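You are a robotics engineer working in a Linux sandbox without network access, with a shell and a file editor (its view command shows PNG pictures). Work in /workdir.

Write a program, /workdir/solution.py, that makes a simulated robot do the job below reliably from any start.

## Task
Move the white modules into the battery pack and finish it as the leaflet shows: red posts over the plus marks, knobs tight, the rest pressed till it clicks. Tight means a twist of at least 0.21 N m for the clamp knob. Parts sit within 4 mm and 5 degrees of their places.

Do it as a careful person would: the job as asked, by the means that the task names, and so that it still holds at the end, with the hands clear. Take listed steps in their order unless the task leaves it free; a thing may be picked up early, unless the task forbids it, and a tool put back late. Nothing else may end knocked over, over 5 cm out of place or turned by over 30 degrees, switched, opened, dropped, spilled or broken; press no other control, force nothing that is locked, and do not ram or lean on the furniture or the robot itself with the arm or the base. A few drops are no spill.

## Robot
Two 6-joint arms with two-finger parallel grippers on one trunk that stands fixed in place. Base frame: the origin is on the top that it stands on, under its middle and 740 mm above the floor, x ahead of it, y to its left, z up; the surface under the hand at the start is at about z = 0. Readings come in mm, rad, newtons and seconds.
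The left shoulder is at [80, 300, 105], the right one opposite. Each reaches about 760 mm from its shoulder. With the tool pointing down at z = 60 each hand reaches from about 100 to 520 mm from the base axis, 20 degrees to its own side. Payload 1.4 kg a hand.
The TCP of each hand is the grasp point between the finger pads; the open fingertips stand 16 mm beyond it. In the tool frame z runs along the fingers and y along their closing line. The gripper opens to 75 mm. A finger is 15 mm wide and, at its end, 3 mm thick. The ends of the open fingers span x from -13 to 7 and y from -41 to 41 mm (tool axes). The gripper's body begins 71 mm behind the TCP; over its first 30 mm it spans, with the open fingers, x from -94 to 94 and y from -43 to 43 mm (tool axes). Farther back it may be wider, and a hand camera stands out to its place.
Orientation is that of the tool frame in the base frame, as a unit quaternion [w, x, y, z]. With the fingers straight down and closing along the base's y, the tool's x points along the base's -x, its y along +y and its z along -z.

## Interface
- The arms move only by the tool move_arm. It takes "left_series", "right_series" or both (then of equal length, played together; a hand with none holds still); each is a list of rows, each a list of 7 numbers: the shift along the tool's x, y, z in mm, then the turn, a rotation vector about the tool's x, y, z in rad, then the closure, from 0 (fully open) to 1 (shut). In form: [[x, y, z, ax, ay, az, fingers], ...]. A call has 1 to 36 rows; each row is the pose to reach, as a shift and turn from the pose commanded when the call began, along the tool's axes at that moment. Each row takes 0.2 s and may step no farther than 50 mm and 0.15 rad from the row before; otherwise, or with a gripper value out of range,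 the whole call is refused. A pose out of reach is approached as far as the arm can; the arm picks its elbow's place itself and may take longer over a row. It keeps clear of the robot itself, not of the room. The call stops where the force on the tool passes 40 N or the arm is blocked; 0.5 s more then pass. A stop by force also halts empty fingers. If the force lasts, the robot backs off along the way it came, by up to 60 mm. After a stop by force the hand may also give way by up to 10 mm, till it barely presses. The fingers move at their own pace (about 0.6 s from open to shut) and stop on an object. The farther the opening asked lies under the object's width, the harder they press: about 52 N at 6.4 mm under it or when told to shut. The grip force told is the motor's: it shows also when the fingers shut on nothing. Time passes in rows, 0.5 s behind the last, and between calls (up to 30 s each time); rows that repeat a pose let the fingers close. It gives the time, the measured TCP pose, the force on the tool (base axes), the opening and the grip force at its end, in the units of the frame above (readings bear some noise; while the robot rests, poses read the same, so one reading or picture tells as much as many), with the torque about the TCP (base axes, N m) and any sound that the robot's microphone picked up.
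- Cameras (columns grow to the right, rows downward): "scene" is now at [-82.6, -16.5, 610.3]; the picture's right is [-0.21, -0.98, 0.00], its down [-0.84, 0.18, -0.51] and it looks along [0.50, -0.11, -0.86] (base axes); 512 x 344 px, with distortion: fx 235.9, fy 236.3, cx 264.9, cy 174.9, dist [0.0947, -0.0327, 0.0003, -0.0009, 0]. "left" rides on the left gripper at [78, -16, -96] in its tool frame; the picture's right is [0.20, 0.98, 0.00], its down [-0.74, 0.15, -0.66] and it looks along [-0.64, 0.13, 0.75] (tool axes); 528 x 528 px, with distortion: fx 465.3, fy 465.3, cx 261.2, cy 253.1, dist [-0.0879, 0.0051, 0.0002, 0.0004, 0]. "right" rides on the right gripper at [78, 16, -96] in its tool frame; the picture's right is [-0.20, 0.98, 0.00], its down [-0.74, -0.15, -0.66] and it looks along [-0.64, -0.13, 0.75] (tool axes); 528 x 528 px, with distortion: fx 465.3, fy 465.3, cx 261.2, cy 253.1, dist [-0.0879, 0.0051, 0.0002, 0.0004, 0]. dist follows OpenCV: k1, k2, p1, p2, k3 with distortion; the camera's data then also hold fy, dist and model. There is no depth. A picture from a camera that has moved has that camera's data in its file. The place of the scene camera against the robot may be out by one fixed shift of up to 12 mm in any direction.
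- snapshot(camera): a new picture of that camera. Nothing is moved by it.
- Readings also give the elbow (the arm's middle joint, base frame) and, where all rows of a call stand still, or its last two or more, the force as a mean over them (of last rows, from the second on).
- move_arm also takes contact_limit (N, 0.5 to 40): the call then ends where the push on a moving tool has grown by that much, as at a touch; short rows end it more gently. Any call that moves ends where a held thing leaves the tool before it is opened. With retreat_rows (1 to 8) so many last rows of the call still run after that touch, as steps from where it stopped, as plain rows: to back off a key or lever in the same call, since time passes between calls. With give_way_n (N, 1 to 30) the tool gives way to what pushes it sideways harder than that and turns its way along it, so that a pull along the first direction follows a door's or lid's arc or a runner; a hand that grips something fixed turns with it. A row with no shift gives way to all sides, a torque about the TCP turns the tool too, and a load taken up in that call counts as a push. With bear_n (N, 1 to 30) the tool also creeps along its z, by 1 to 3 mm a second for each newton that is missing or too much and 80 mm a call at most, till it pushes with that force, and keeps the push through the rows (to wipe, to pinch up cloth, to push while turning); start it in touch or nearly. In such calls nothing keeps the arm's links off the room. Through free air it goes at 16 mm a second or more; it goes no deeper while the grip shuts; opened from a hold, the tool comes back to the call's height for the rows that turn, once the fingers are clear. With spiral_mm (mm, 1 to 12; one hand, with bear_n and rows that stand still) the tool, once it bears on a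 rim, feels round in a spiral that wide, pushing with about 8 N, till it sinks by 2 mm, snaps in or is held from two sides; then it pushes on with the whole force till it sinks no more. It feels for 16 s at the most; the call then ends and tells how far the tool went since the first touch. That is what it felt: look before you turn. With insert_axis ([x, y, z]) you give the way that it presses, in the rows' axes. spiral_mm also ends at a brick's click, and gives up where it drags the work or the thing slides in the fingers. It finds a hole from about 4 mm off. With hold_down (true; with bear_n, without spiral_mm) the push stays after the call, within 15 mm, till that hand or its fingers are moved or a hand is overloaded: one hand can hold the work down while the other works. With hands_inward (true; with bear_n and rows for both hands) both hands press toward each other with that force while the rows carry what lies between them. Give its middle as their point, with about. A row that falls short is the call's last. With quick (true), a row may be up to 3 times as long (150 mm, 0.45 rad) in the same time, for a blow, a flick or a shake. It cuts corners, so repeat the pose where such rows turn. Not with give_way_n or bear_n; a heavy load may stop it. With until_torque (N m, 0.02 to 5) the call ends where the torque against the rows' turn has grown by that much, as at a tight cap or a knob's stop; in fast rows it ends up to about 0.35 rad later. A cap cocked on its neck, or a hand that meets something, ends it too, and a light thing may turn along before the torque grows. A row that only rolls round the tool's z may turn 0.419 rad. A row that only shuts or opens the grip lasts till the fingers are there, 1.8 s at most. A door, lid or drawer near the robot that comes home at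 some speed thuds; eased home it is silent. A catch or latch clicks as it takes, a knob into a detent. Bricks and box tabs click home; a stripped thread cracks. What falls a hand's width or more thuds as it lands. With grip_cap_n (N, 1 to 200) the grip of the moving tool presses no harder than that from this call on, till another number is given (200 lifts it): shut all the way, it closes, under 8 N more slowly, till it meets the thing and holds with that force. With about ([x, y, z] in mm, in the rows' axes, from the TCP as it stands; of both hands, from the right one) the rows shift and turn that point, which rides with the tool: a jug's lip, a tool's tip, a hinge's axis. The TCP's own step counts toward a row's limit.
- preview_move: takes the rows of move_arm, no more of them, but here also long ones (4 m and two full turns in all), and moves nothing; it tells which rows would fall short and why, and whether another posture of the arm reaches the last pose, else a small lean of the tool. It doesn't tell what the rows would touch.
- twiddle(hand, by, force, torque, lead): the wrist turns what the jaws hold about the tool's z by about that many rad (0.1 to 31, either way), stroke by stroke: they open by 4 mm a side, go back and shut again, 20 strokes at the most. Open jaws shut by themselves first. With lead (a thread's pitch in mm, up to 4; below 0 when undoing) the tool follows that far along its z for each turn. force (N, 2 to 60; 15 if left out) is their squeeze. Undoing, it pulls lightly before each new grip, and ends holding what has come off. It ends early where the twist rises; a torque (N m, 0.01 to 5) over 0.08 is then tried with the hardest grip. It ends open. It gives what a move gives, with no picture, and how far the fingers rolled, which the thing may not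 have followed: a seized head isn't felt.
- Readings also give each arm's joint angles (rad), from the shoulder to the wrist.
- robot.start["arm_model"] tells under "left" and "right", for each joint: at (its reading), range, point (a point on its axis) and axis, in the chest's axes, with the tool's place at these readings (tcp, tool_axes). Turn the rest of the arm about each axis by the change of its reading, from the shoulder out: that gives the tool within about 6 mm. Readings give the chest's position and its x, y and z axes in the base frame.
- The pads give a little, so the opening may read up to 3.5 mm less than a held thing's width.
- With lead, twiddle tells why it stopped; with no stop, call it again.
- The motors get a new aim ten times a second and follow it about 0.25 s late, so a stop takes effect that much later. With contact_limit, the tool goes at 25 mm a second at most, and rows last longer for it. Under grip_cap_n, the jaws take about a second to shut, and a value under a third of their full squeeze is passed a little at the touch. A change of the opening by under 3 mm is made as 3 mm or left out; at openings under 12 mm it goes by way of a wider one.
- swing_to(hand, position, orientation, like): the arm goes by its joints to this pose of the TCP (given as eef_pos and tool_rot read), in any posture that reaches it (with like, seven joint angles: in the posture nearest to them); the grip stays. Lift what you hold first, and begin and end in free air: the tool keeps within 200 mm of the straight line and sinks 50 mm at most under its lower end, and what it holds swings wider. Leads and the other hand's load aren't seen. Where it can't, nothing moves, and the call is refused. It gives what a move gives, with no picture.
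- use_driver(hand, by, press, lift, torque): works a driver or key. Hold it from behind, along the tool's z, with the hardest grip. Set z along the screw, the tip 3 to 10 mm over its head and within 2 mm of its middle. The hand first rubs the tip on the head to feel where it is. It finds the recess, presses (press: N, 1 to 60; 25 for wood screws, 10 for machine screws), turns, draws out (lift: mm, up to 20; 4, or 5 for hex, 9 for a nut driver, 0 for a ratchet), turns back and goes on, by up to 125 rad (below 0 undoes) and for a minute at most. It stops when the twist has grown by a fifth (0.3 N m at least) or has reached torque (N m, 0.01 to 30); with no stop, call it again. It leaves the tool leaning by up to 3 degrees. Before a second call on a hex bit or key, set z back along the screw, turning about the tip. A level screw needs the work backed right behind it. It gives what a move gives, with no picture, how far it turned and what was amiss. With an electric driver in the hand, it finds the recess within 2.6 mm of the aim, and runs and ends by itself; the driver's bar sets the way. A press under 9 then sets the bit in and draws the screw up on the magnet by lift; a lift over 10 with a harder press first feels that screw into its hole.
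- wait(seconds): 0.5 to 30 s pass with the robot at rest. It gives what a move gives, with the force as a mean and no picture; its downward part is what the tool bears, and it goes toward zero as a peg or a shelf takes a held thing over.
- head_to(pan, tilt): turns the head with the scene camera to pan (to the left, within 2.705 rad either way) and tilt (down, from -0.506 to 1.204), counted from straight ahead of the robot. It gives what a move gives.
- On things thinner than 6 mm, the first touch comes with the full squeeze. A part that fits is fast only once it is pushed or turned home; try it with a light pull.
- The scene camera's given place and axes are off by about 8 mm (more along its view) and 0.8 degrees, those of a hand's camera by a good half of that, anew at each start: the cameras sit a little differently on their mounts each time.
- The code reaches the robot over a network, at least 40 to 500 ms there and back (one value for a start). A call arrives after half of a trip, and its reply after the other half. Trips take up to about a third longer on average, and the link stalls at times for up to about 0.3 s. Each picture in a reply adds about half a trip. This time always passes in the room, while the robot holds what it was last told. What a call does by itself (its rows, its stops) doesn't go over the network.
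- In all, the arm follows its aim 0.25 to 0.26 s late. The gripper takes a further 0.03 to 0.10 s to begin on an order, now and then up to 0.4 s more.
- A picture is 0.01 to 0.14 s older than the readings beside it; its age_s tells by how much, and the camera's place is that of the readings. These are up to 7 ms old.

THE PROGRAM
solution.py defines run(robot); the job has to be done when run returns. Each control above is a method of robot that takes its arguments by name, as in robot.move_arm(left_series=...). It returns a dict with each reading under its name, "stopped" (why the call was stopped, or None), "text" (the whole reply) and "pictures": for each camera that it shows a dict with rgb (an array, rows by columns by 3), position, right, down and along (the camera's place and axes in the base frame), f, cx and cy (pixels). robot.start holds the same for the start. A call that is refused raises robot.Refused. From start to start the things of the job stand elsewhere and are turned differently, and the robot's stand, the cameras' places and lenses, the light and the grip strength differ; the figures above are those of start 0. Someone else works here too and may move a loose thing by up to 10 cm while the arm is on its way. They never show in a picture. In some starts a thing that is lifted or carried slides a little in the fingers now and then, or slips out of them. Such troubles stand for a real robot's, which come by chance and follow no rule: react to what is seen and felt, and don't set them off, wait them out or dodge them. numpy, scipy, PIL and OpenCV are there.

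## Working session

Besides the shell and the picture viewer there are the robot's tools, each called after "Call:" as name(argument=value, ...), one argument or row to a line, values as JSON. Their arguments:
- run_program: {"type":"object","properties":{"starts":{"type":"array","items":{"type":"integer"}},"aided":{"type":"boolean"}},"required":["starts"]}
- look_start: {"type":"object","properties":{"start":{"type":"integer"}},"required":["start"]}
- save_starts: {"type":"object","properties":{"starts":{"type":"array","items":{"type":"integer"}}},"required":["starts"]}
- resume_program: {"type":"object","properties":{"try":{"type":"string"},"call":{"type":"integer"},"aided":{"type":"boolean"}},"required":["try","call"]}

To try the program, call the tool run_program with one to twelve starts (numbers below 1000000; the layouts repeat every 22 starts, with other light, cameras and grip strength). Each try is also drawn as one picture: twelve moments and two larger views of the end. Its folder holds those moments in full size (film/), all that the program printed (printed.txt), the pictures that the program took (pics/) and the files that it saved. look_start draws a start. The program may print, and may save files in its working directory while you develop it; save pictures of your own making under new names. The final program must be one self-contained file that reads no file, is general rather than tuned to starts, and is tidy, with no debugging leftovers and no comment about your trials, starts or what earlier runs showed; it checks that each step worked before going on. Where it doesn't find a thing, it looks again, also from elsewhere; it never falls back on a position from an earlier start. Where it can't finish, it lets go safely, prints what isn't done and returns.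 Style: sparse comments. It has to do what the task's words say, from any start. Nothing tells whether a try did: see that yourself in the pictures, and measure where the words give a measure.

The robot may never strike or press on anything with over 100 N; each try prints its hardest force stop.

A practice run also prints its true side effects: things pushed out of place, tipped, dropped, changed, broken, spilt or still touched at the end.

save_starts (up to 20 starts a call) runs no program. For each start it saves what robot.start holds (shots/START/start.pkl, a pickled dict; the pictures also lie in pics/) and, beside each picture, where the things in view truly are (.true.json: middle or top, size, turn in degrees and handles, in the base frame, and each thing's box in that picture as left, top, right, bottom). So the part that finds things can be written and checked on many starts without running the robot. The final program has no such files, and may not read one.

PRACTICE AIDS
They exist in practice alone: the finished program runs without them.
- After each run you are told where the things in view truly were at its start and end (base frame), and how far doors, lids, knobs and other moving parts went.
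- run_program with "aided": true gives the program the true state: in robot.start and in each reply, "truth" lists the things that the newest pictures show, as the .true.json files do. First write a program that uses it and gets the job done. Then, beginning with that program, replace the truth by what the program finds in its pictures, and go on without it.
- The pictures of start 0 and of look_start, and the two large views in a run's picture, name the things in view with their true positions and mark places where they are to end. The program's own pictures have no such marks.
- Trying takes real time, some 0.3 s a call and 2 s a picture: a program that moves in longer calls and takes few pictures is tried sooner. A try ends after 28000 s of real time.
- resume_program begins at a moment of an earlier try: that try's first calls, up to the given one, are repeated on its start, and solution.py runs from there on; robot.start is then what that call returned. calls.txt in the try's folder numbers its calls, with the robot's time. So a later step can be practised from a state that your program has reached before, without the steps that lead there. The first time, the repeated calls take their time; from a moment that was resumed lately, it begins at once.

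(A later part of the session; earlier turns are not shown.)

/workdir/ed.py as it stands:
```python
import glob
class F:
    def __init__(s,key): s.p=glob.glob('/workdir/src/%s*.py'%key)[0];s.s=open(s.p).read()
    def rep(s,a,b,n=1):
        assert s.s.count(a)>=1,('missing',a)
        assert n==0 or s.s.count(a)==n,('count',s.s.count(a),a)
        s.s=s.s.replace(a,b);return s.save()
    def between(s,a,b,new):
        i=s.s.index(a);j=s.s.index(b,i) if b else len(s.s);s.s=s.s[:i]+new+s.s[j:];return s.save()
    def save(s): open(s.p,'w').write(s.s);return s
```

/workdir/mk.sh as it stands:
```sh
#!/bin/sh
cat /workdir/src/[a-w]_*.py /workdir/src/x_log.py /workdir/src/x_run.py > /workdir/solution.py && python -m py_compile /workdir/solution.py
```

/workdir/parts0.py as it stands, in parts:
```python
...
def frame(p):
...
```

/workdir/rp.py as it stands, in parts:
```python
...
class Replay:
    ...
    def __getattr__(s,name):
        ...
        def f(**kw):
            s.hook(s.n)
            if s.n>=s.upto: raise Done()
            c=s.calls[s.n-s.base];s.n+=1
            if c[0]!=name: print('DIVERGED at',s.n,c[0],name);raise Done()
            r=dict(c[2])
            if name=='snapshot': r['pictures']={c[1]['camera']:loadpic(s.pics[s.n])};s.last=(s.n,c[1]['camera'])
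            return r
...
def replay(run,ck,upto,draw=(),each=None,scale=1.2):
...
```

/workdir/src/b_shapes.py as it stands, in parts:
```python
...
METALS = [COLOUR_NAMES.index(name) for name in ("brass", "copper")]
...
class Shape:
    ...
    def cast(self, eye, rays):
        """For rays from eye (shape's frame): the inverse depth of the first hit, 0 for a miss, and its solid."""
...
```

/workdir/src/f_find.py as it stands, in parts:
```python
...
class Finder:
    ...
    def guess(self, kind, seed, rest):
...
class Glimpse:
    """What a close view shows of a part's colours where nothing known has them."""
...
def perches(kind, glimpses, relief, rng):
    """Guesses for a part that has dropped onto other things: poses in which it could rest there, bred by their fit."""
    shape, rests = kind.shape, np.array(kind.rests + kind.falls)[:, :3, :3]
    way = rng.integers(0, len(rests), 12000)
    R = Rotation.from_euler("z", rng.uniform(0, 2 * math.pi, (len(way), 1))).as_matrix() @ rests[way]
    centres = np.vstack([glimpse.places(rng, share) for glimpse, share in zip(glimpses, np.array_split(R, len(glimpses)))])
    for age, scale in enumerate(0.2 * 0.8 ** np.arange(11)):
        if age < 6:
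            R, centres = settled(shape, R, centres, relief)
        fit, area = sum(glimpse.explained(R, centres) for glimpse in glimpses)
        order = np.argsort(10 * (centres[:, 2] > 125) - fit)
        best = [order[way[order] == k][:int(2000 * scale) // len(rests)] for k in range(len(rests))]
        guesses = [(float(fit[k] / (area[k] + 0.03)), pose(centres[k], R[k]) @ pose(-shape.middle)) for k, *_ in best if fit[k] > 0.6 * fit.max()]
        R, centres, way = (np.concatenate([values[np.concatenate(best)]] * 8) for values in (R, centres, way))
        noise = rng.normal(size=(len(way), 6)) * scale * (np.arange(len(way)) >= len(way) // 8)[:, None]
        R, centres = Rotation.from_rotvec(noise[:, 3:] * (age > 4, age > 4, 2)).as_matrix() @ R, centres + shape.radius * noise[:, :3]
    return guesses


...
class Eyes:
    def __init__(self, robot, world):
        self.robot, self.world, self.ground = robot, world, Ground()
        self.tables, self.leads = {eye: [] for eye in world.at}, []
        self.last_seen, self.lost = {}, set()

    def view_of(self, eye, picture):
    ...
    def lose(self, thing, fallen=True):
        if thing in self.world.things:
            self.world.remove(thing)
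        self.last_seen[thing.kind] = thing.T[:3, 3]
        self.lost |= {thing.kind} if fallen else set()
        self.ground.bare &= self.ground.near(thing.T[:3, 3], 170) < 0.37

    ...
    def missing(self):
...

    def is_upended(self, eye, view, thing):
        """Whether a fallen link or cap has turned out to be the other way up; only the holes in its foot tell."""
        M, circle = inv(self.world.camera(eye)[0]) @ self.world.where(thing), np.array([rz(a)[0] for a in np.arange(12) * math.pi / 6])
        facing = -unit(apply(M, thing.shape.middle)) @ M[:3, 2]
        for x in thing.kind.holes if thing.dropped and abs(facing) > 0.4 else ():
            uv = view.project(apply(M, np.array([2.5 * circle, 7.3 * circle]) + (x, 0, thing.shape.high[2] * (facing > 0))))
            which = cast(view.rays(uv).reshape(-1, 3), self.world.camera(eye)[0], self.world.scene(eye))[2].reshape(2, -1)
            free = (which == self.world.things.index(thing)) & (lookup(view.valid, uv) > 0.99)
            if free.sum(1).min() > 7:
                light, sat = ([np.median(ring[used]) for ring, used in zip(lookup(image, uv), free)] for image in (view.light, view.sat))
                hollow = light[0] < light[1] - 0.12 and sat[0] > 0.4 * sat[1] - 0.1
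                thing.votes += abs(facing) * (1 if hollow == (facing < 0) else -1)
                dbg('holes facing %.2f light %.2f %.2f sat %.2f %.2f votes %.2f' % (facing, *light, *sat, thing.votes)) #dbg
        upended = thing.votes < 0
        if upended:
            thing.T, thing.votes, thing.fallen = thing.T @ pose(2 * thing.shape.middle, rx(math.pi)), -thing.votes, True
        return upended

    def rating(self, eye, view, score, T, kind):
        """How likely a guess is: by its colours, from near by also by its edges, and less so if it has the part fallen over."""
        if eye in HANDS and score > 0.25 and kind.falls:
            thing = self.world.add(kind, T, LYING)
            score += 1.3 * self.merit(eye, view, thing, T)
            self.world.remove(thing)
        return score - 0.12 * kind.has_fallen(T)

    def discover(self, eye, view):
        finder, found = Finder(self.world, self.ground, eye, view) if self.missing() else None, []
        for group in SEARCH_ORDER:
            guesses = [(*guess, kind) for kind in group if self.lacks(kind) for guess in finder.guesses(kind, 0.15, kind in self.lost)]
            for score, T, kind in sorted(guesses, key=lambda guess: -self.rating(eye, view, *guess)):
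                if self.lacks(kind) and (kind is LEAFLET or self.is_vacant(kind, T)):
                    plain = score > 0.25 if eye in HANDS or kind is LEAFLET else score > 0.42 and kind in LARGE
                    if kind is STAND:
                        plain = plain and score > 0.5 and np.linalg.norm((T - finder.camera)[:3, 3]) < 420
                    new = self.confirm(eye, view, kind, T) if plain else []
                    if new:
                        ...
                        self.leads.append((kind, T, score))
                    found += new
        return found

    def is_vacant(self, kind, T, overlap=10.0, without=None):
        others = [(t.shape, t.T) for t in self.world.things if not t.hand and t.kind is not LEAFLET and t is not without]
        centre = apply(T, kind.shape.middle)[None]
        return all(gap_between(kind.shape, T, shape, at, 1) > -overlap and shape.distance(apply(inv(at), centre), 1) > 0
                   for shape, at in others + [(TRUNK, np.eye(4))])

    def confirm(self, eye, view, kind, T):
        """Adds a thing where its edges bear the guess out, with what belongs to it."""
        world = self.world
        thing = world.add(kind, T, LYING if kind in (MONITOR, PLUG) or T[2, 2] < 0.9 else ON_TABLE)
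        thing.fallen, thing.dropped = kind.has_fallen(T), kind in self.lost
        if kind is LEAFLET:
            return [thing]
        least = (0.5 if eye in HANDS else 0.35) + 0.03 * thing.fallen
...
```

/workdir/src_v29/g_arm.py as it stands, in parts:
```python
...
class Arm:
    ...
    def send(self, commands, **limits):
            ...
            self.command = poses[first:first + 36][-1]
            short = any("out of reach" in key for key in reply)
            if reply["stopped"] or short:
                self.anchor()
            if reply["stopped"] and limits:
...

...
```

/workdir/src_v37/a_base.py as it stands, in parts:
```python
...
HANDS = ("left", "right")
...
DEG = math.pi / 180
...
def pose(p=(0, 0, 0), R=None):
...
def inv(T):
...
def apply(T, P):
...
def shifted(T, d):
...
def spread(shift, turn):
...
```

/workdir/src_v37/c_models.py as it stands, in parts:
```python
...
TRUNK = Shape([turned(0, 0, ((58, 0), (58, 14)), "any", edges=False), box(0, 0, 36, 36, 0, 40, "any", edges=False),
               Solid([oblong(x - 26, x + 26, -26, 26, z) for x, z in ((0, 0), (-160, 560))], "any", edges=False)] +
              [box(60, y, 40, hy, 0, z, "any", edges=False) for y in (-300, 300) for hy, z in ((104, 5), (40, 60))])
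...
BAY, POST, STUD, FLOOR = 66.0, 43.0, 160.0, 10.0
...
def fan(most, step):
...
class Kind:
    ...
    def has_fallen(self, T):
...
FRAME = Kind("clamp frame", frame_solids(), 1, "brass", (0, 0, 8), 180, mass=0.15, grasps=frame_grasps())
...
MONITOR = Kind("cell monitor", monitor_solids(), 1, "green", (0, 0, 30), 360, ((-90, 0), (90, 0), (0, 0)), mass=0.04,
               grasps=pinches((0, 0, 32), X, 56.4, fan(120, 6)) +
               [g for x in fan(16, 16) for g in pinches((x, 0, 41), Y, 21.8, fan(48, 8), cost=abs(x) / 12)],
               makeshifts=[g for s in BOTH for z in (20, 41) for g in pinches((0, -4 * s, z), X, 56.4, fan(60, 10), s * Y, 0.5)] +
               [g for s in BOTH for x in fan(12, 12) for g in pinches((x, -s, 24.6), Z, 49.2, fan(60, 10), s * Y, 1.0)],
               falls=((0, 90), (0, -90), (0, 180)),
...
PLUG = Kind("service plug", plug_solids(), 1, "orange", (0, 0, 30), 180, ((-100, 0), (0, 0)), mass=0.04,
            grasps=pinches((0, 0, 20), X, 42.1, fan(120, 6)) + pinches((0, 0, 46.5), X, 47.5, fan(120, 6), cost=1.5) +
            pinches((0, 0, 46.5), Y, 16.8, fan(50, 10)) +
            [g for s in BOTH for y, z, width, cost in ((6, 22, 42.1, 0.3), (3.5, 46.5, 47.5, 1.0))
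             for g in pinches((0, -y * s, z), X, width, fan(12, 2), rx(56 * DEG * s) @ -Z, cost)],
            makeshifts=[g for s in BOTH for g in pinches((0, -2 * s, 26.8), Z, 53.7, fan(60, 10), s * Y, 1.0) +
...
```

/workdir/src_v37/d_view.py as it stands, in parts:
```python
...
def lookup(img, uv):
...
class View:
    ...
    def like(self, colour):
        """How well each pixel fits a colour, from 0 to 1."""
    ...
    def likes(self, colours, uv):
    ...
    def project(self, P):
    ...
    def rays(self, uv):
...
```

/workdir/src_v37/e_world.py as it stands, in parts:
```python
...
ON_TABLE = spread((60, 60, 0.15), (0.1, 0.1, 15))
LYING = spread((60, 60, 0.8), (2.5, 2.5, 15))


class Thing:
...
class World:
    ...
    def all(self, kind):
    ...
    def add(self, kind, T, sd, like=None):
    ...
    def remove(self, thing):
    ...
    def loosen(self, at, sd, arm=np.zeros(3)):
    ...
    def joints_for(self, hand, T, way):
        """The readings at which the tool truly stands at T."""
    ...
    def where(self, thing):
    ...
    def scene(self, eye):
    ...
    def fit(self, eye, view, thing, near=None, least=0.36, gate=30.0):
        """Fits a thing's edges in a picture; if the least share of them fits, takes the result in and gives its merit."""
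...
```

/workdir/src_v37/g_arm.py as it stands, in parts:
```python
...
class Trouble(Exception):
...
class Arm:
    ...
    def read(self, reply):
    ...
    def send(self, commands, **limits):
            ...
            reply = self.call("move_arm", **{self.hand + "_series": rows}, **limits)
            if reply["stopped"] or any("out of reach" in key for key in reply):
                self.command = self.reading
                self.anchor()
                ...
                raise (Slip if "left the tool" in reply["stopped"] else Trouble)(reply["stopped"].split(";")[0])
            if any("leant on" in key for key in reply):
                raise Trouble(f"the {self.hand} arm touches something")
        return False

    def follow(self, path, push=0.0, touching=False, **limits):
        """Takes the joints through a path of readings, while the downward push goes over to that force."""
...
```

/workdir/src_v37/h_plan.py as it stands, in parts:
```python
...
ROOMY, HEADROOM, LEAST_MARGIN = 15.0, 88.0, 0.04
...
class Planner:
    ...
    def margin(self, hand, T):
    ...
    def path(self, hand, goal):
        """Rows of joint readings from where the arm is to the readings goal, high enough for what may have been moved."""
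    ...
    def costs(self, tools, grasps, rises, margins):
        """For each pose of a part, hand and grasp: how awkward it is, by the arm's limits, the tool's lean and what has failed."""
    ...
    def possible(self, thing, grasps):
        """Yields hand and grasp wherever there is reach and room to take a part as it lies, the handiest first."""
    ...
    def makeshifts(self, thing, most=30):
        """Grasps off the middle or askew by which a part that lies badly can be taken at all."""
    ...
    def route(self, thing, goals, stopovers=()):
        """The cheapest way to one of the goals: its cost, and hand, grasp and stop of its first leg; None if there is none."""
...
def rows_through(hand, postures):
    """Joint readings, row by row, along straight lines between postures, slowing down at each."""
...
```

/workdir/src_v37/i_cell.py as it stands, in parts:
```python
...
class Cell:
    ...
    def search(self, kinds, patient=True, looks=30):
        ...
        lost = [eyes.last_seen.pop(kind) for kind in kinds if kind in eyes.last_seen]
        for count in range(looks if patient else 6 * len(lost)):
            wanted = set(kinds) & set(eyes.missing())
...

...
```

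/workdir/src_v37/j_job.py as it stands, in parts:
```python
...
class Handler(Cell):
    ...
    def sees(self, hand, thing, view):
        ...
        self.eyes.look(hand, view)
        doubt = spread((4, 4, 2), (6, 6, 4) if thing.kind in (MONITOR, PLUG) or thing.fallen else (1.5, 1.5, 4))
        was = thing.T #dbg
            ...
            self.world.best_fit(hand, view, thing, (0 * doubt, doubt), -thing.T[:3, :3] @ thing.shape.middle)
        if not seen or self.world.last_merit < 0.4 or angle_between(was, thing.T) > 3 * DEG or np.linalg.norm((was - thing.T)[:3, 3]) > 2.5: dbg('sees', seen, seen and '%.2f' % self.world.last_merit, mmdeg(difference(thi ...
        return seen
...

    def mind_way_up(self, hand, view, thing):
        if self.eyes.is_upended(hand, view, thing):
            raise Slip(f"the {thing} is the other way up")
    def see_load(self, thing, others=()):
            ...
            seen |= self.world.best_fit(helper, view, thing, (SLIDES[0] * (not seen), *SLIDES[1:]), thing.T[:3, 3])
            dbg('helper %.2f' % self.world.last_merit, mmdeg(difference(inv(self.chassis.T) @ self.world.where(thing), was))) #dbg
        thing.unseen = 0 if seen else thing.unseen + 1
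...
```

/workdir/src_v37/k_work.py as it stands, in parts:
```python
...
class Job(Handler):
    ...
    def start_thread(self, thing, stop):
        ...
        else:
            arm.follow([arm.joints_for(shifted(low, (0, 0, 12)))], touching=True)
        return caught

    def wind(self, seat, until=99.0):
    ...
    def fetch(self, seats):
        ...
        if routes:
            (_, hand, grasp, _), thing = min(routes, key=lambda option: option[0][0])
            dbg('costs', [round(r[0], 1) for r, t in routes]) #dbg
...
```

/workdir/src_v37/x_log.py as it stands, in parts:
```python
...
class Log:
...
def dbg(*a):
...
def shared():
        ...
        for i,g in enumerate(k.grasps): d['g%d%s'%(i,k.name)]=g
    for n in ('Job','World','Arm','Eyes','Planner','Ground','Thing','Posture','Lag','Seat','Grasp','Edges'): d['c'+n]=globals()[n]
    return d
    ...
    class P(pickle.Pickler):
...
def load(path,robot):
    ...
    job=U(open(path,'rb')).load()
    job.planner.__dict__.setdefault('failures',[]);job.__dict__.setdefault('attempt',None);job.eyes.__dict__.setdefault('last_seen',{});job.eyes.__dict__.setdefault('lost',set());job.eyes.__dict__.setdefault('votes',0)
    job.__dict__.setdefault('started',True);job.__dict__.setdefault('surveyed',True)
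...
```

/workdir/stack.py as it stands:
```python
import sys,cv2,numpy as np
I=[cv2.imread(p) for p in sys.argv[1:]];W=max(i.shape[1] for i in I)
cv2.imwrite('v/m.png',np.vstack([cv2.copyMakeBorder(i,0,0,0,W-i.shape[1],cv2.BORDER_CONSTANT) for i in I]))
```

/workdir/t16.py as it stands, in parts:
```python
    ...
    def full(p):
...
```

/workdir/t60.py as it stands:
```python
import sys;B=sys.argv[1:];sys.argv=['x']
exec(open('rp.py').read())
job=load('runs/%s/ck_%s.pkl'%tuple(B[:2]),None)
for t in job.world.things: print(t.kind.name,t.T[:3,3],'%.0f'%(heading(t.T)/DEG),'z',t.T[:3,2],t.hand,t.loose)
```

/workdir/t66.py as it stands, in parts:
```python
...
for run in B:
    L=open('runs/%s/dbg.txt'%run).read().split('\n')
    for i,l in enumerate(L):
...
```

View /workdir/v/m.png

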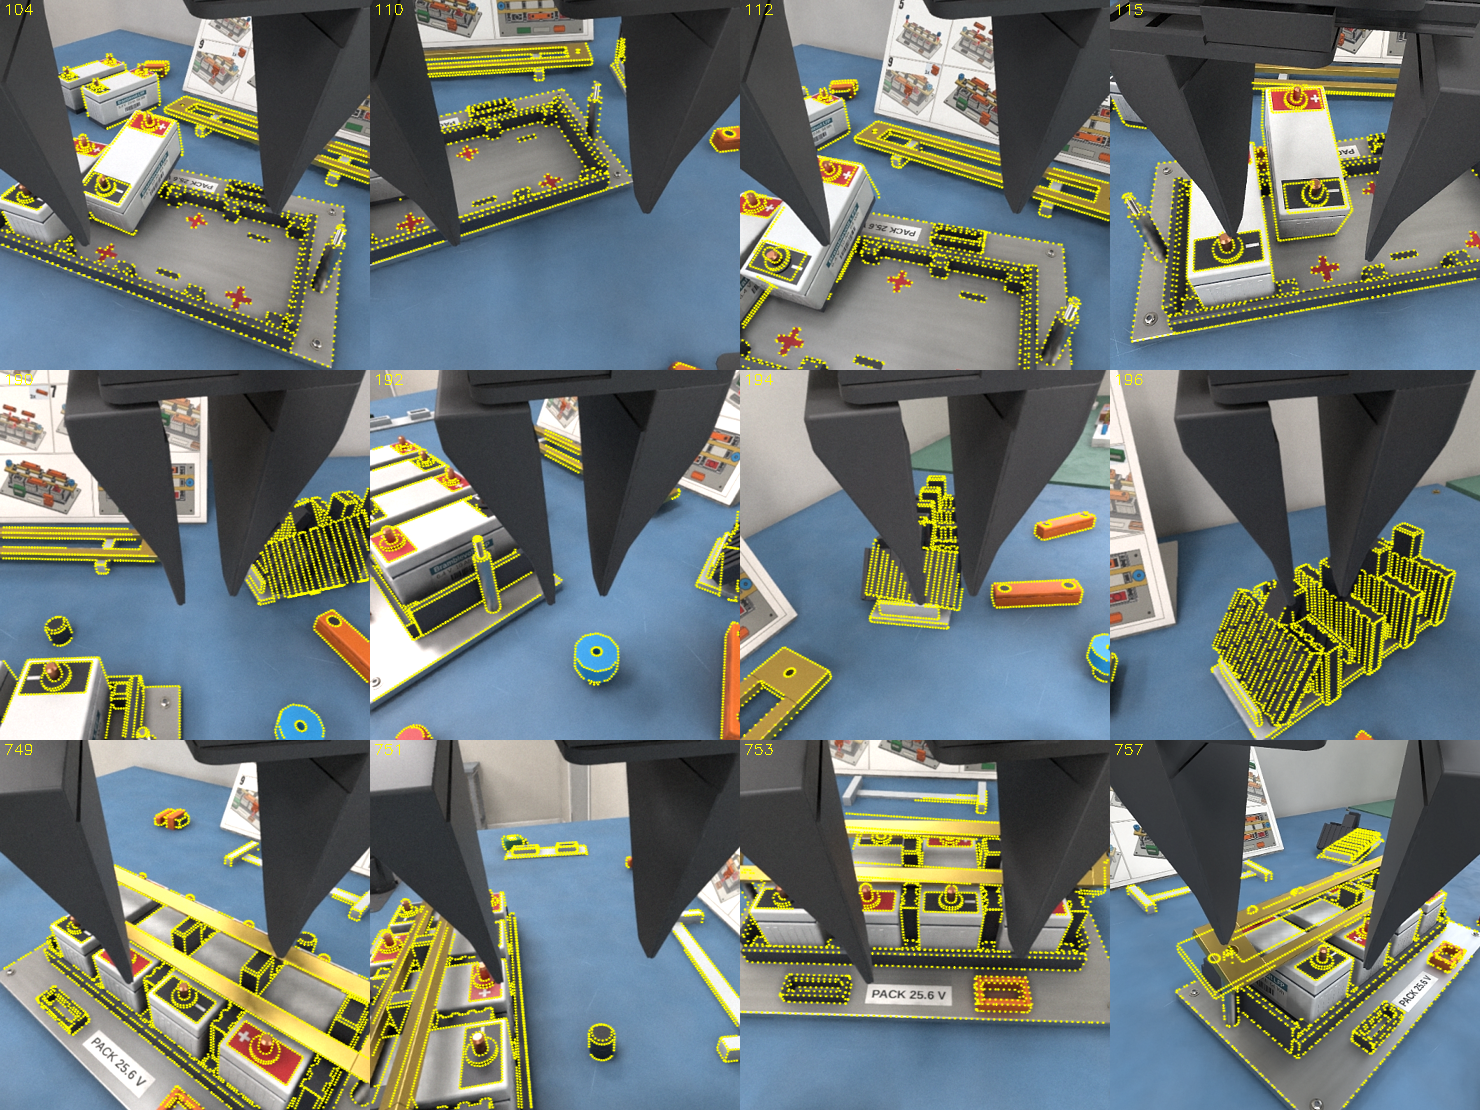

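```bash
cd /workdir; cat > e2.py <<'EOF'
from ed import F
f=F('f')
f.rep("(float(fit[k] / (area[k] + 0.03)), pose(","(float(fit[k] / max(area[k], 0.5)), pose(")
f.rep('''        self.last_seen, self.lost = {}, set()
''','''        self.last_seen, self.lost, self.glimpses = {}, set(), {}
''')
f.rep('''        self.last_seen[thing.kind] = thing.T[:3, 3]
''','''        self.last_seen[thing.kind], self.glimpses[thing.kind] = thing.T[:3, 3], []
''')
f.rep('''                    found += new
        return found
''','''                    found += new
        for kind in (kind for kind in self.missing() if kind in self.lost and kind.mass and eye in HANDS):
            found += self.discover_perched(finder, kind)
        return found

    def discover_perched(self, finder, kind):
        glimpses = self.glimpses[kind] = self.glimpses.get(kind, [])[-5:] + [Glimpse(finder, kind.shape)]
        relief = self.ground.relief([(t.shape, t.T) for t in self.world.things if not t.hand] + [(TRUNK, np.eye(4))])
        guesses = [guess for guess in perches(kind, glimpses, relief, self.world.rng) if guess[0] > 0.08]
        for score, T in sorted(guesses, key=lambda guess: -guess[0] - self.merit_of_guess(finder.eye, finder.view, kind, guess[1], PERCHED))[:1]:
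            new = self.confirm(finder.eye, finder.view, kind, T, PERCHED) if score > 0.2 else []
            dbg('perched', kind.name, '%.2f' % score, apply(T, kind.shape.middle), T[2, :3], new) #dbg
            self.leads.append((kind, T, 2 * score))
            return new
        return []
''')
f.between('''    def rating(self''','''    def discover(self''','''    def merit_of_guess(self, eye, view, kind, T, doubt):
        thing = self.world.add(kind, T, doubt)
        merit = self.merit(eye, view, thing, T)
        self.world.remove(thing)
        return merit

    def rating(self, eye, view, score, T, kind):
        """How likely a guess is: by its colours, from near by also by its edges, and less so if it has the part fallen over."""
        if eye in HANDS and score > 0.25 and kind.falls:
            score += 1.3 * self.merit_of_guess(eye, view, kind, T, LYING)
        return score - 0.12 * kind.has_fallen(T)

''')
f.rep('''    def confirm(self, eye, view, kind, T):''','''    def confirm(self, eye, view, kind, T, doubt=None):''')
f.rep('''        thing = world.add(kind, T, LYING if kind in (MONITOR, PLUG) or T[2, 2] < 0.9 else ON_TABLE)
''','''        thing = world.add(kind, T, doubt if doubt is not None else LYING if kind in (MONITOR, PLUG) or T[2, 2] < 0.9 else ON_TABLE)
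''')
f.rep('''    def is_upended(self''','''    def find_ends(self, eye, view, frame):
        """The frame's long edges fit wherever it lies along them, so its ends are sought by their colour."""
        x, shifts, camera = fan(280, 4), fan(96, 4), self.world.camera(eye)[0]
        Q = apply(inv(camera) @ self.world.where(frame), np.stack(np.meshgrid(x, (-21, 0, 21), 8), -1).reshape(-1, 3))
        uv, others = view.project(Q), [entry for entry in self.world.scene(eye) if entry[0] is not frame.shape]
        free = (cast(view.rays(uv), camera, others)[0] * Q[:, 2] < 1.01) * lookup(view.valid, uv) * (Q[:, 2] > 40)
        brass = (free * (view.likes(np.full(len(uv), METALS[0]), uv) - 0.5)).reshape(3, -1)
        off = np.abs(x - shifts[:, None])
        scores = (off < 176) @ (brass[0] + brass[2]) + (np.abs(off - STUD) < 16) @ brass[1] - 0.02 * np.abs(shifts)
        dbg('ends %.0f gain %.1f' % (shifts[scores.argmax()], scores.max() - scores[len(shifts) // 2])) #dbg
        if scores.max() > scores[len(shifts) // 2] + 5:
            frame.T = frame.T @ pose((shifts[scores.argmax()], 0, 0))
            self.world.loosen(frame.at, spread(5 * np.abs(frame.T[:3, 0]), 0))
            self.world.fit(eye, view, frame)

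    def is_upended(self''')
F('e').rep('''LYING = spread((60, 60, 0.8), (2.5, 2.5, 15))
''','''LYING = spread((60, 60, 0.8), (2.5, 2.5, 15))
PERCHED = spread((8, 8, 5), 9)
''')
j=F('j')
j.rep("thing.kind in (MONITOR, PLUG) or thing.fallen else","thing.kind in (MONITOR, PLUG) or thing.dropped and thing.loose else")
j.rep('''    def mind_way_up(self, hand, view, thing):
''','''    def mind_way_up(self, hand, view, thing):
''')
j.rep('''        if not seen or self.world.last_merit < 0.4 or angle''','''        if seen and thing.kind is FRAME:
            self.eyes.find_ends(hand, view, thing)
        if not seen or self.world.last_merit < 0.4 or angle''')
j.rep('''            dbg('helper %.2f\'''','''            if thing.kind is FRAME:
                self.eyes.find_ends(helper, view, thing)
            dbg('helper %.2f\'''')
k=F('k')
k.rep("min(routes, key=lambda option: option[0][0])","min(routes, key=lambda option: (not option[1].dropped, option[0][0]))")
k.rep('''            arm.follow([arm.joints_for(shifted(low, (0, 0, 12)))], touching=True)
''','''            arm.follow([arm.joints_for(shifted(low, (0, 0, 12)))], touching=True)
            arm.follow(rows_through(arm.hand, [arm.posture.q, arm.joints_for(shifted(T, (0, 0, low[2, 3] - T[2, 3] + 12)))]))
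''')
F('i').rep("6 * len(lost)","9 * len(lost)")
F('g').rep('''            if any("leant on" in key for key in reply):
                raise Trouble(f"the {self.hand} arm touches something")
''','''            if any("leant on" in key for key in reply):
                raise Trouble(f"the {self.hand} arm touches something")
            if short and first + 36 < len(poses):
                raise Trouble(f"the {self.hand} arm falls short")
''').rep('''            if reply["stopped"] or any("out of reach" in key for key in reply):
''','''            short = any("out of reach" in key for key in reply)
            if reply["stopped"] or short:
''')
F('x_log'[0:1]+'_log' if False else 'x').s
EOF
sed -i '$d' e2.py; python e2.py && sed -i "s/job.eyes.__dict__.setdefault('votes',0)/job.eyes.__dict__.setdefault('glimpses',{})/; s/'Grasp','Edges')/'Grasp','Edges','Glimpse','View')/" src/x_log.py && ./mk.sh; cat > t76.py <<'EOF'
# t76.py RUN: find_ends over the frame step of a logged run (replay)
import sys;B=sys.argv[1:];sys.argv=['x']
exec(open('rp.py').read())
for run in B:
    L=[l.split() for l in open('runs/%s/dbg.txt'%run)]
    a=[int(l[0]) for l in L if l[1:4]==['pick','clamp','frame']]
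    if not a: continue
    cks=sorted(int(os.path.basename(p)[3:-4]) for p in glob.glob('runs/%s/ck_[0-9]*.pkl'%run))
    ck=max(c for c in cks if c<=a[0]);end=min([int(l[0]) for l in L if l[1:4]==['pick','clamp','knob']]+[ck+60])
    out=[]
    fe=Eyes.find_ends
    import io,contextlib
    buf=io.StringIO()
    with contextlib.redirect_stdout(buf):
        try: replay(run,ck,end)
        except Exception as e: print('EXC',e)
    print(run,' | '.join(l.replace('ends ','').replace(' gain','') for l in buf.getvalue().splitlines() if 'ends' in l or 'DIVERGED' in l or 'EXC' in l))
EOF
export OMP_NUM_THREADS=1 OPENBLAS_NUM_THREADS=1; python t76.py 036_start101 036_start103 036_start89 036_start93 036_start94 036_start98 > o1.txt 2>&1 & python t76.py 035_start45 035_start57 035_start59 035_start62 035_start68 035_start80; wait; cat o1.txt;  python rp.py 037_start38 389 421 | grep -E "ends|DIVER|perch|load|helper"
```

```text
035_start45 293 0 0.0 | 295 0 0.0 | 306 0 0.0 | 315 0 0.0
035_start57 365 0 0.0 | 367 0 0.0 | 379 0 0.0 | DIVERGED at 386 move_arm snapshot
035_start59 327 0 0.0 | 329 32 9.1 | DIVERGED at 331 snapshot move_arm
035_start62 295 0 0.0 | 297 0 0.0 | 308 0 0.0 | 318 0 0.0
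035_start68 318 0 0.0 | 320 0 0.0 | 332 -4 0.9 | 340 72 3.1
035_start80 281 0 0.0 | 283 0 0.0 | 295 -4 0.9 | 306 0 0.0
036_start101 345 0 0.0 | 347 0 0.0 | 359 0 0.0 | 370 0 0.0
036_start103 328 0 0.0 | 330 0 0.0 | 341 -4 0.3 | 346 0 0.0 | 355 -4 0.2
036_start89 286 0 0.0 | 288 0 0.0 | 299 0 0.0 | 307 0 0.0
036_start93 252 0 0.0 | 254 0 0.0 | 265 0 0.0 | 274 0 0.0
036_start94 291 0 0.0 | 293 0 0.0 | 305 -4 0.3 | 314 0 0.0
036_start98 277 0 0.0 | 279 12 0.4 | 291 0 0.0 | 299 0 0.0
394 ends -68 gain 10.1
DIVERGED at 396 snapshot move_arm
```

```bash
cd /workdir; export OMP_NUM_THREADS=1 OPENBLAS_NUM_THREADS=1; awk '$1>=320 && $1<=365' runs/035_start59/dbg.txt | cut -c1-140; python pv.py 035_start59 326 330 2 0.9; cp v/m.png v/a.png;  python pv.py 035_start68 332 340 2 0.9; cp v/m.png v/b.png; python stack.py v/a.png v/b.png
```

```text
320 over [0.2 -0.2 61.3 | 0.1 -0.1 0.0] down [-0.2 1.6 -1.3 | 0.4 -0.1 0.0] []
321 press 8 [302.3 121.1  89.5] []
325 ---
325 costs [0.7]
325 pick clamp frame left lean 16 gap 74 [512.2 254.1  13.7] 
329 sees True 0.38 [-0.0 -0.0 0.0 | 0.0 -0.0 0.0]
333 at grasp [0.6 1.0 -0.5 | -0.1 -0.0 -0.1] gap 53.2 54
335 ---
335 put clamp frame [ 0.  0. 68.] lean 16 [317.1 252.4  68. ]
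341 helper 0.55 [-0.0 0.0 -0.1 | -0.1 0.8 0.4]
344 over [0.7 -0.0 18.1 | 0.1 0.0 0.1] down [-0.6 0.0 13.5 | -0.6 0.0 -0.0] []
347 helper 0.61 [-4.0 -0.5 2.5 | -1.3 1.1 0.4]
350 over [0.0 0.7 18.4 | 0.2 -0.1 -0.1] down [-0.4 -0.1 8.4 | -0.3 0.5 0.2] []
352 load 0.47 [0.5 0.6 2.6 | -0.9 -1.9 0.6]
353 helper 0.71 [-0.0 -0.1 0.2 | -0.1 0.1 0.0]
356 over [0.3 -0.0 17.9 | 0.2 0.0 -0.1] down [-0.7 0.8 6.3 | -0.2 0.0 -0.2] []
357 press 8 [315.8 253.6  93.7] []
362 sees True 0.39 [-0.7 7.6 6.1 | -2.6 -1.0 -0.4]
362 sits [-7.5 -1.4 6.1 | 1.2 -2.5 -0.4]
362 NOT SEEN SEATED
364 sits [-3.3 -0.6 6.6 | 2.3 -3.3 -0.6]
364 NOT SEEN SEATED
```

View /workdir/v/m.png

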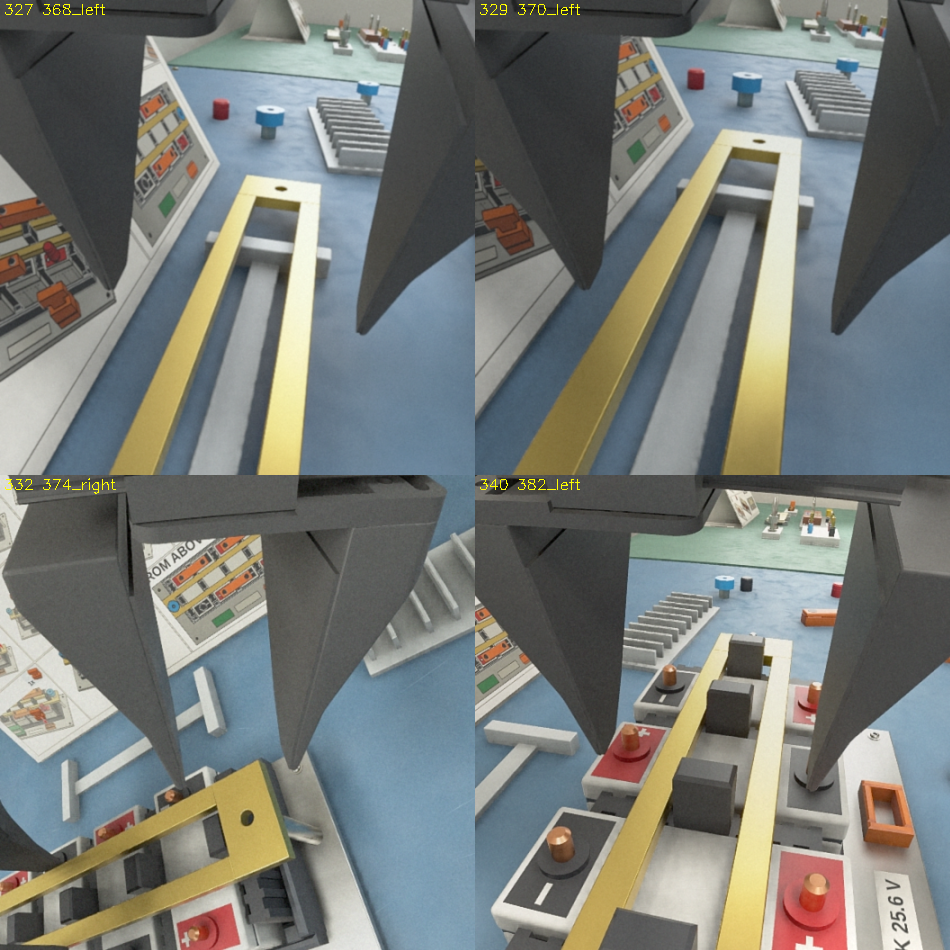

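```bash
cd /workdir; cat > e2.py <<'EOF'
from ed import F
f=F('f')
f.rep('''        brass = (free * (view.likes(np.full(len(uv), METALS[0]), uv) - 0.5)).reshape(3, -1)
''','''        brass = (free * lookup(view.like("brass") - np.maximum(view.like("table"), view.like("dark")), uv)).reshape(3, -1)
''').rep("scores[len(shifts) // 2] + 5:","scores[len(shifts) // 2] + 8:").rep("- 0.02 * np.abs(shifts)","- 0.04 * np.abs(shifts)")
EOF
python e2.py; ./mk.sh; export OMP_NUM_THREADS=1 OPENBLAS_NUM_THREADS=1; python t76.py 036_start101 036_start103 036_start89 036_start93 036_start94 036_start98 $(ls runs | grep 034_) > o1.txt 2>&1 & python t76.py 035_start45 035_start57 035_start59 035_start62 035_start68 035_start80; wait; cat o1.txt;  python rp.py 037_start38 389 421 | grep -E "ends|DIVER|perch|load|helper";  python rp.py 037_start38 402 421 | grep -E "ends|DIVER|perch|load|helper"; awk '$1>=1108 && $1<=1145' runs/037_start26/dbg.txt | cut -c1-140; python t60.py 037_start26 1141 | grep knob
```

```text
035_start45 293 0 0.0 | 295 0 0.0 | 306 0 0.0 | 315 0 0.0
035_start57 365 0 0.0 | 367 0 0.0 | 379 0 0.0 | DIVERGED at 386 move_arm snapshot
035_start59 327 12 0.7 | 329 20 1.8 | 341 0 0.0 | DIVERGED at 346 snapshot move_arm
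035_start62 295 0 0.0 | 297 0 0.0 | 308 0 0.0 | 318 0 0.0
035_start68 318 0 0.0 | 320 0 0.0 | 332 -4 1.8 | 340 0 0.0
035_start80 281 0 0.0 | 283 0 0.0 | 295 -4 1.8 | 306 0 0.0
036_start101 345 0 0.0 | 347 4 0.2 | 359 0 0.0 | 370 0 0.0
036_start103 328 0 0.0 | 330 8 0.1 | 341 -4 1.2 | 346 -4 0.5 | 355 0 0.0
036_start89 286 4 0.1 | 288 4 0.2 | 299 0 0.0 | 307 0 0.0
036_start93 252 16 2.1 | 254 20 2.1 | 265 0 0.0 | 274 0 0.0
036_start94 291 0 0.0 | 293 0 0.0 | 305 -4 0.7 | 314 0 0.0
036_start98 277 4 0.2 | 279 8 0.7 | 291 0 0.0 | 299 0 0.0
034_start47 320 16 1.9 | 322 24 2.4 | 334 -4 1.8 | DIVERGED at 342 snapshot move_arm
034_start48 267 0 0.0 | 269 0 0.0 | 280 0 0.0 | DIVERGED at 287 move_arm snapshot
034_start51 347 0 0.0 | 349 0 0.0 | 361 -4 1.8 | 368 -4 0.1 | DIVERGED at 374 snapshot move_arm
034_start52 375 0 0.0 | 377 0 0.0 | 389 0 0.0 | 401 0 0.0
034_start53 323 0 0.0 | 325 4 0.1 | 339 0 0.0 | DIVERGED at 342 move_arm snapshot
394 ends -40 gain 7.8
396 ends -36 gain 6.8
404 load 0.50 [-8.1 0.1 3.5 | 0.6 4.9 -0.1]
408 ends -52 gain 37.3
408 helper 0.51 [53.0 0.1 -0.8 | 1.1 -0.0 -0.1]
DIVERGED at 420 snapshot move_arm
404 load 0.50 [-8.8 0.1 3.8 | 0.6 4.9 -0.1]
408 ends -52 gain 37.3
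408 helper 0.51 [52.7 0.1 -0.8 | 1.1 -0.0 -0.1]
DIVERGED at 420 snapshot move_arm
1108 DROP clamp knob row 19 at [ 255.1 -212.6  110.5]
1108 TROUBLE forced drop
1108 ---
1111 search ['clamp knob'] [ 260. -260.    0.]
1113 search ['clamp knob'] [ 350. -190.    0.]
1115 search ['clamp knob'] [ 220. -170.    0.]
1115 costs [1.4]
1115 pick clamp knob right lean 0 gap 49 [ 432.5 -600.     0.3] 
1125 at grasp [-0.7 -0.4 0.0 | 0.0 0.1 -0.2] gap 28.8 28.7
1127 ---
1127 put clamp knob [160.    0.   82.3] lean 1 [ 255.8 -212.5   82. ]
1128 DROP clamp knob row 25 at [ 255.  -212.7  110.8]
1128 TROUBLE forced drop
1128 ---
1131 search ['clamp knob'] [ 260. -260.    0.]
1141 TROUBLE no clamp knob was found within reach
1141 ---
clamp knob [ 120.52 -209.79    7.69] -73 z [ 0.19 -0.9   0.38] None True
clamp knob [ 154.34 -330.53    7.41] 54 z [0.55 0.74 0.4 ] None True
```

```bash
cd /workdir; python - <<'EOF'
from ed import F
F('f').rep("scores[len(shifts) // 2] + 8:","scores[len(shifts) // 2] + 5:")
EOF
./mk.sh; cat > t77.py <<'EOF'
import sys;B=sys.argv[1:];sys.argv=['x']
exec(open('rp.py').read())
job=load('runs/%s/ck_%s.pkl'%tuple(B[:2]),None);kind=globals()[B[2]];P=job.planner
seats=[s for st in job.steps for s in st if s.kind is kind and not s.thing]
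for t in job.world.all(kind):
    if not t.loose: continue
    print(t,t.T[:3,3],t.fallen)
    M=P.makeshifts(t,100);print(len(M),'makeshifts')
    G=kind.grasps+kind.makeshifts+kind.rightings
    tools=np.array([t.T@g.entry for g in G]).reshape(1,-1,4,4)
    print('margins',[np.round(np.sort(P.margin(h,tools[0]))[-3:],2) for h in HANDS],'finite',np.isfinite(P.costs(tools,G,[12],LEAST_MARGIN)).sum(-1))
    print([(h,round(math.acos(-(t.T@g.T)[2,2])/DEG)) for h,g in P.possible(t,G)])
    r=job.route(t,seats);print(r and (r[0],r[1],r[3].pose()[:3,3]))
EOF
python t77.py 037_start26 1141 KNOB; cat t47.py; cat t68.py
```

```text
clamp knob [ 120.52 -209.79    7.69] True
0 makeshifts
margins [array([0.71, 0.77, 0.79]), array([0.47, 0.5 , 0.5 ])] finite [[0 0]]
[]
None
clamp knob [ 154.34 -330.53    7.41] True
0 makeshifts
margins [array([0.57, 0.59, 0.59]), array([0.45, 0.45, 0.45])] finite [[0 4]]
[]
None
import sys;A=sys.argv[1:];sys.argv=['x']
exec(open('sim.py').read())
d=[d for d in DIRS if d.endswith('start41')][0]
for dx,dy,a in eval(A[0]):
    job=load(first_ck(d),Dummy());c=job.chassis;c.T=shifted(c.T@flat(0,0,a*DEG),(dx,dy,0))
    print(dx,dy,a,'room %.0f'%job.planner.room_for(c.shape,c.T,job.planner.obstacles(without=c),40),simulate(job,True).split("cap")[-1],flush=True)
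import sys;B=sys.argv[1:];sys.argv=['x']
exec(open('rp.py').read())
job=load('runs/035_start59/ck_885.pkl',None);W=job.world;P=job.planner
for t in list(W.things): W.remove(t)
W.x[W.at['left']][:6]=np.array([0,0,0,-2.5,0,0])*DEG
b=0.6
for name in B:
    kind=globals()[name]
    rests=list(kind.rests[:2] if kind is MONITOR else kind.rests[:1])
    if kind is PLUG: rests.append(lying(kind.shape,rx(-99.5*DEG)))
    for rest in rests:
        print(kind.name,rest[2,:3])
        for r in (520,560,590,620,650):
            line=''
            for yaw in np.arange(0,360 if kind in(MONITOR,PLUG) else 180,10)*DEG:
                t=W.add(kind,flat(*(arm_foot('left')[:2]+r*np.array([math.cos(b),math.sin(b)])),b+yaw)@rest,LYING)
                line+='#' if P.makeshifts(t,1) else 'd' if P.drag(t) else '.';W.remove(t)
            print('  ',r,line,flush=True)
```

```bash
cd /workdir; export OMP_NUM_THREADS=1 OPENBLAS_NUM_THREADS=1; ls runs | grep -E "start(19|41|63|85)$"; cat sim.py; d=$(ls -d runs/*start41 | tail -1); python t60.py $(basename $d) end; tail -20 $d/dbg.txt | cut -c1-150; ls $d/film
```

```text
026_start41
031_start41
import sys
ARGS=sys.argv[1:];sys.argv=['x']
exec(open('show.py').read())
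def first_ck(d): return min((p for p in glob.glob(d+'/ck_*.pkl') if "end" not in p and not p.endswith("ck_0.pkl")),key=lambda p:int(p.split('_')[-1][:-4]))
HOOK=lambda *a:None
def simulate(job,verbose=False):
    W=job.world;out=[]
    for h in HANDS: W.arms[h].q=PARKED*(SIDE[h],1,1,1,1,1)
    job.steps=leaflet_steps()
    for seats in job.steps:
        kind=seats[0].kind;line=[]
        while True:
            free=[s for s in seats if not s.thing]
            loose=[t for t in W.all(kind) if t.loose]
            if not free or not loose: break
            routes=[(job.route(t,free),t) for t in loose];ok=[(r,t) for r,t in routes if r]
            if not ok and len(line)<8 and (dr:=job.planner.drag(loose[0])):
                line.append('drag%d/%d'%(angle_between(dr[1].T,dr[1].entry)/DEG,np.linalg.norm(dr[2])));loose[0].T=shifted(loose[0].T,dr[2]);continue
            if not ok:
                for _,t in routes:
                    HOOK(job,t,free)
                    line.append('NONE(%d,%d,%d)'%(*t.T[:2,3],yaw_of(t.T)/DEG));s=free.pop();s.thing=t;t.T=job.seat_pose(s);t.loose=False
                break
            r,t=min(ok,key=lambda o:o[0][0]);txt='%.0f'%r[0]
            for leg in range(6):
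                if r is None: txt+='LOST';r=(0,0,0,Stop(lambda:job.seat_pose(free[0]),seat=free[0]))
                else: txt+=('' if r[2] in kind.grasps else '*')+r[1][0].upper()+('%d'%(math.acos(-(t.T@r[2].T)[2,2])/DEG) if verbose else '')
                t.T=r[3].pose()
                if r[3].seat: r[3].seat.thing=t;t.loose=False;break
                txt+='s' if r[3].base else '(%d,%d)'%tuple(t.T[:2,3]) if verbose else 'u' if r[3].cost else 't'
                r=job.route(t,free)
            else: txt+='LOOP';free[0].thing=t;t.T=job.seat_pose(free[0]);t.loose=False
            line.append(txt)
        out.append(kind.name.split()[-1][:4]+' '+' '.join(line))
    return ' | '.join(out)
DIRS=sorted(glob.glob('runs/026_*'))+['runs/025_start3','runs/025_start6','runs/025_start10']
if __name__=='__main__' and ARGS:
    part=ARGS[0]
    for k,d in enumerate(DIRS):
        if (part in '01' and k%2==int(part)) or d.split('start')[-1] in ARGS and len(part)>0 and part not in '01':
            job=load(first_ck(d),Dummy());t0=time.time()
            print(d.split('start')[-1],'missing',[k.name for k in job.eyes.missing()],simulate(job,'v' in ARGS),'%.0fs'%(time.time()-t0),flush=True)Traceback (most recent call last):
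  File "/workdir/t60.py", line 3, in <module>
    job=load('runs/%s/ck_%s.pkl'%tuple(B[:2]),None)
  File "<string>", line 44, in load
FileNotFoundError: [Errno 2] No such file or directory: 'runs/031_start41/ck_end.pkl'
tail: cannot open 'runs/031_start41/dbg.txt' for reading: No such file or directory
ls: cannot access 'runs/031_start41/film': No such file or directory
```

Call:
look_start(
  start=19,
)

```text
t: 0.0
left_eef_pos: [396.9, 291.6, 118.3]
left_tool_rot: [-0.003, -0.004, 1.0, -0.01]
left_contact_force: [0.4, 0.5, -0.5]
left_torque: [-0.03, 0.01, 0.0]
left_finger_gap: 75.1
left_grasp_force: 0.0
left_joint angles: [0.012, 0.431, 0.0, 1.326, 1.391, 1.552, 0.021]
left_elbow: [190.1, 298.1, 345.1]
right_eef_pos: [399.9, -292.7, 122.8]
right_tool_rot: [-0.002, 0.004, 1.0, 0.009]
right_contact_force: [0.2, -0.7, 0.4]
right_torque: [0.0, -0.01, 0.01]
right_finger_gap: 75.1
right_grasp_force: 0.1
right_joint angles: [0.01, 0.445, 0.0, 1.288, 1.414, 1.553, 0.017]
right_elbow: [194.3, -299.0, 343.0]
chest position: [0.0, 0.2, 105.0]
chest axes: [[1.0, 0.0, 0.0], [0.0, 1.0, 0.0], [0.0, 0.0, 1.0]]
head pan, tilt: [0.37, 1.143]
pictures: runs/038_start19/pics/000_scene.png, runs/038_start19/pics/000_right.png, runs/038_start19/pics/000_left.png
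```

View /workdir/runs/038_start19/pics/000_scene.png

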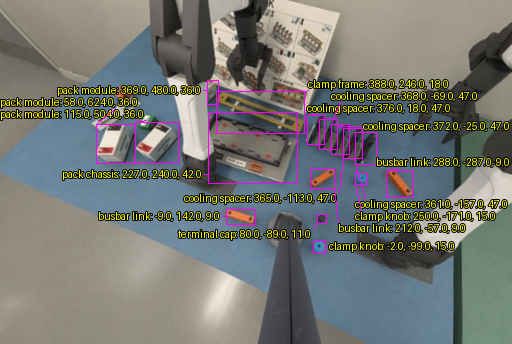

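```bash
cd /workdir; export OMP_NUM_THREADS=1 OPENBLAS_NUM_THREADS=1; ls runs/026_start41 runs/031_start41; python t60.py 026_start41 $(ls runs/026_start41 | grep ck_ | sed 's/ck_//;s/.pkl//' | sort -n | tail -1); python sim.py x 41 v; ls t4[0-9].py; head -30 t46.py
```

```text
runs/026_start41:
calls.txt
ck_42.pkl
ck_end.pkl
dbg.txt
film
film.png
lags.pkl
log.pkl
pics
printed.txt
solution.py

runs/031_start41:
pics
chassis [254.98 235.26   0.1 ] 48 z [-0.  0.  1.] None False
cooling spacer [ 361.52 -164.27    5.92] -82 z [-0. -0.  1.] None True
cooling spacer [ 365.4 -120.6    5.9] -155 z [-0.  0.  1.] None True
cooling spacer [369.5  -76.83   5.85] -143 z [-0.  0.  1.] None True
cooling spacer [373.69 -33.04   5.8 ] -142 z [-0.  0.  1.] None True
cooling spacer [377.81  10.88   5.71] -120 z [-0.  0.  1.] None True
spacer rack [370.24 -76.31  -0.14] -85 z [-0.  0.  1.] None False
module [473.32 618.79   0.02] -75 z [0. 0. 1.] None True
module [376.11 473.66   0.01] 127 z [-0. -0.  1.] None True
clamp frame [392.43 238.91  13.95] -56 z [0. 0. 1.] None True
frame rest [392.49 238.75  -0.05] -93 z [-0.  0.  1.] None False
leaflet [474. 288.   0.] 0 z [0. 0. 1.] None False
module [ 64.45 621.29  -0.15] 75 z [ 0. -0.  1.] None True
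clamp knob [  -0.85 -102.74    0.02] -71 z [-0.  0.  1.] None True
black cap [ 80.89 -93.34   0.  ] 144 z [0. 0. 1.] None True
clamp knob [ 250.16 -177.6     0.05] -103 z [-0.  0.  1.] None True
busbar link [213.05 -63.24   0.02] -39 z [0. 0. 1.] None True
module [119.88 499.75   0.17] -173 z [-0.  0.  1.] None True
cell monitor [191.44 570.75  10.73] -171 z [-0.17  0.98 -0.02] None True
plug stand [185.39 730.5   -0.01] 31 z [0. 0. 1.] None False
busbar link [ 287.95 -293.95    0.01] -92 z [ 0. -0.  1.] None True
red cap [516.26 -47.33  -0.  ] 57 z [0. 0. 1.] None True
busbar link [ -6.17 137.66  -0.02] 61 z [0. 0. 1.] None True
service plug [298.61 752.5   13.06] -110 z [-0.93  0.34 -0.14] None True
41 missing [] modu 0L0 0L0 0L0 11*L30(80,510)L0 | spac 0L20 1L20 1L30 4R0(260,-10)L19 4R0(260,-10)L9 | fram 1L15 | knob 3L0 4R0(120,0)L0 | link 1L0 4R0(140,-20)L0 4L10 | cap 1R23 | cap 0L11 | moni NONE(191,570,11) | plug 15*L21(97,-113)L40 7s
t40.py
t41.py
t42.py
t43.py
t44.py
t45.py
t46.py
t47.py
t48.py
t49.py
import sys;A=sys.argv[1:];sys.argv=['x']
exec(open('sim.py').read())
def HOOK(job,t,free):
    P=job.planner;W=job.world;obs=P.obstacles(without=t);T0=job.seat_pose(free[0]);print(T0[:3,3],yaw_of(T0)/DEG);rows=[]
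    G=[(x,z,a,s,g,'Y') for x in (-25,-20,20,25) for z in (30,36,41,45) for a in fan(66,4) for s,g in enumerate(pinches((x,0,z),Y,21.8,[a]))]+[(0,z,a,s,g,'X') for z in (32,42) for a in fan(66,6) for s,g in enumerate(pinches((0,0,z),X,56.4,[a]))]
    for h in HANDS:
        for x,z,a,s,g,ax in G:
            T=T0@g.T;q,m=W.rough_joints(h,T);gap=g.width+7
            if m>0.0:
                b=berth(h,q[None],gap)[0];fr=W.links(h,q)
                r=[P.room_for(sh,at,obs,30)-e for sh,at,e in P.hand_parts(T,gap,None)]+[min(P.room_for(sh,at,obs,38)-8 for sh,at in list(zip(LINKS,fr))[2:]),P.lowest(T,gap,None)]
                rows.append((min(b-3,*r),h,ax,x,z,a,s,round(float(m),2),round(float(P.margin(h,shifted(T,(0,0,25)))),2),'berth %.0f'%b,np.array(r).round(0),(q/DEG).round()))
    for r in sorted(rows,key=lambda r:-r[0])[:12]: print('%.1f'%r[0],*r[1:])
    raise SystemExit
for d in DIRS:
    if d.split('start')[-1] in A: simulate(load(first_ck(d),Dummy()))
```

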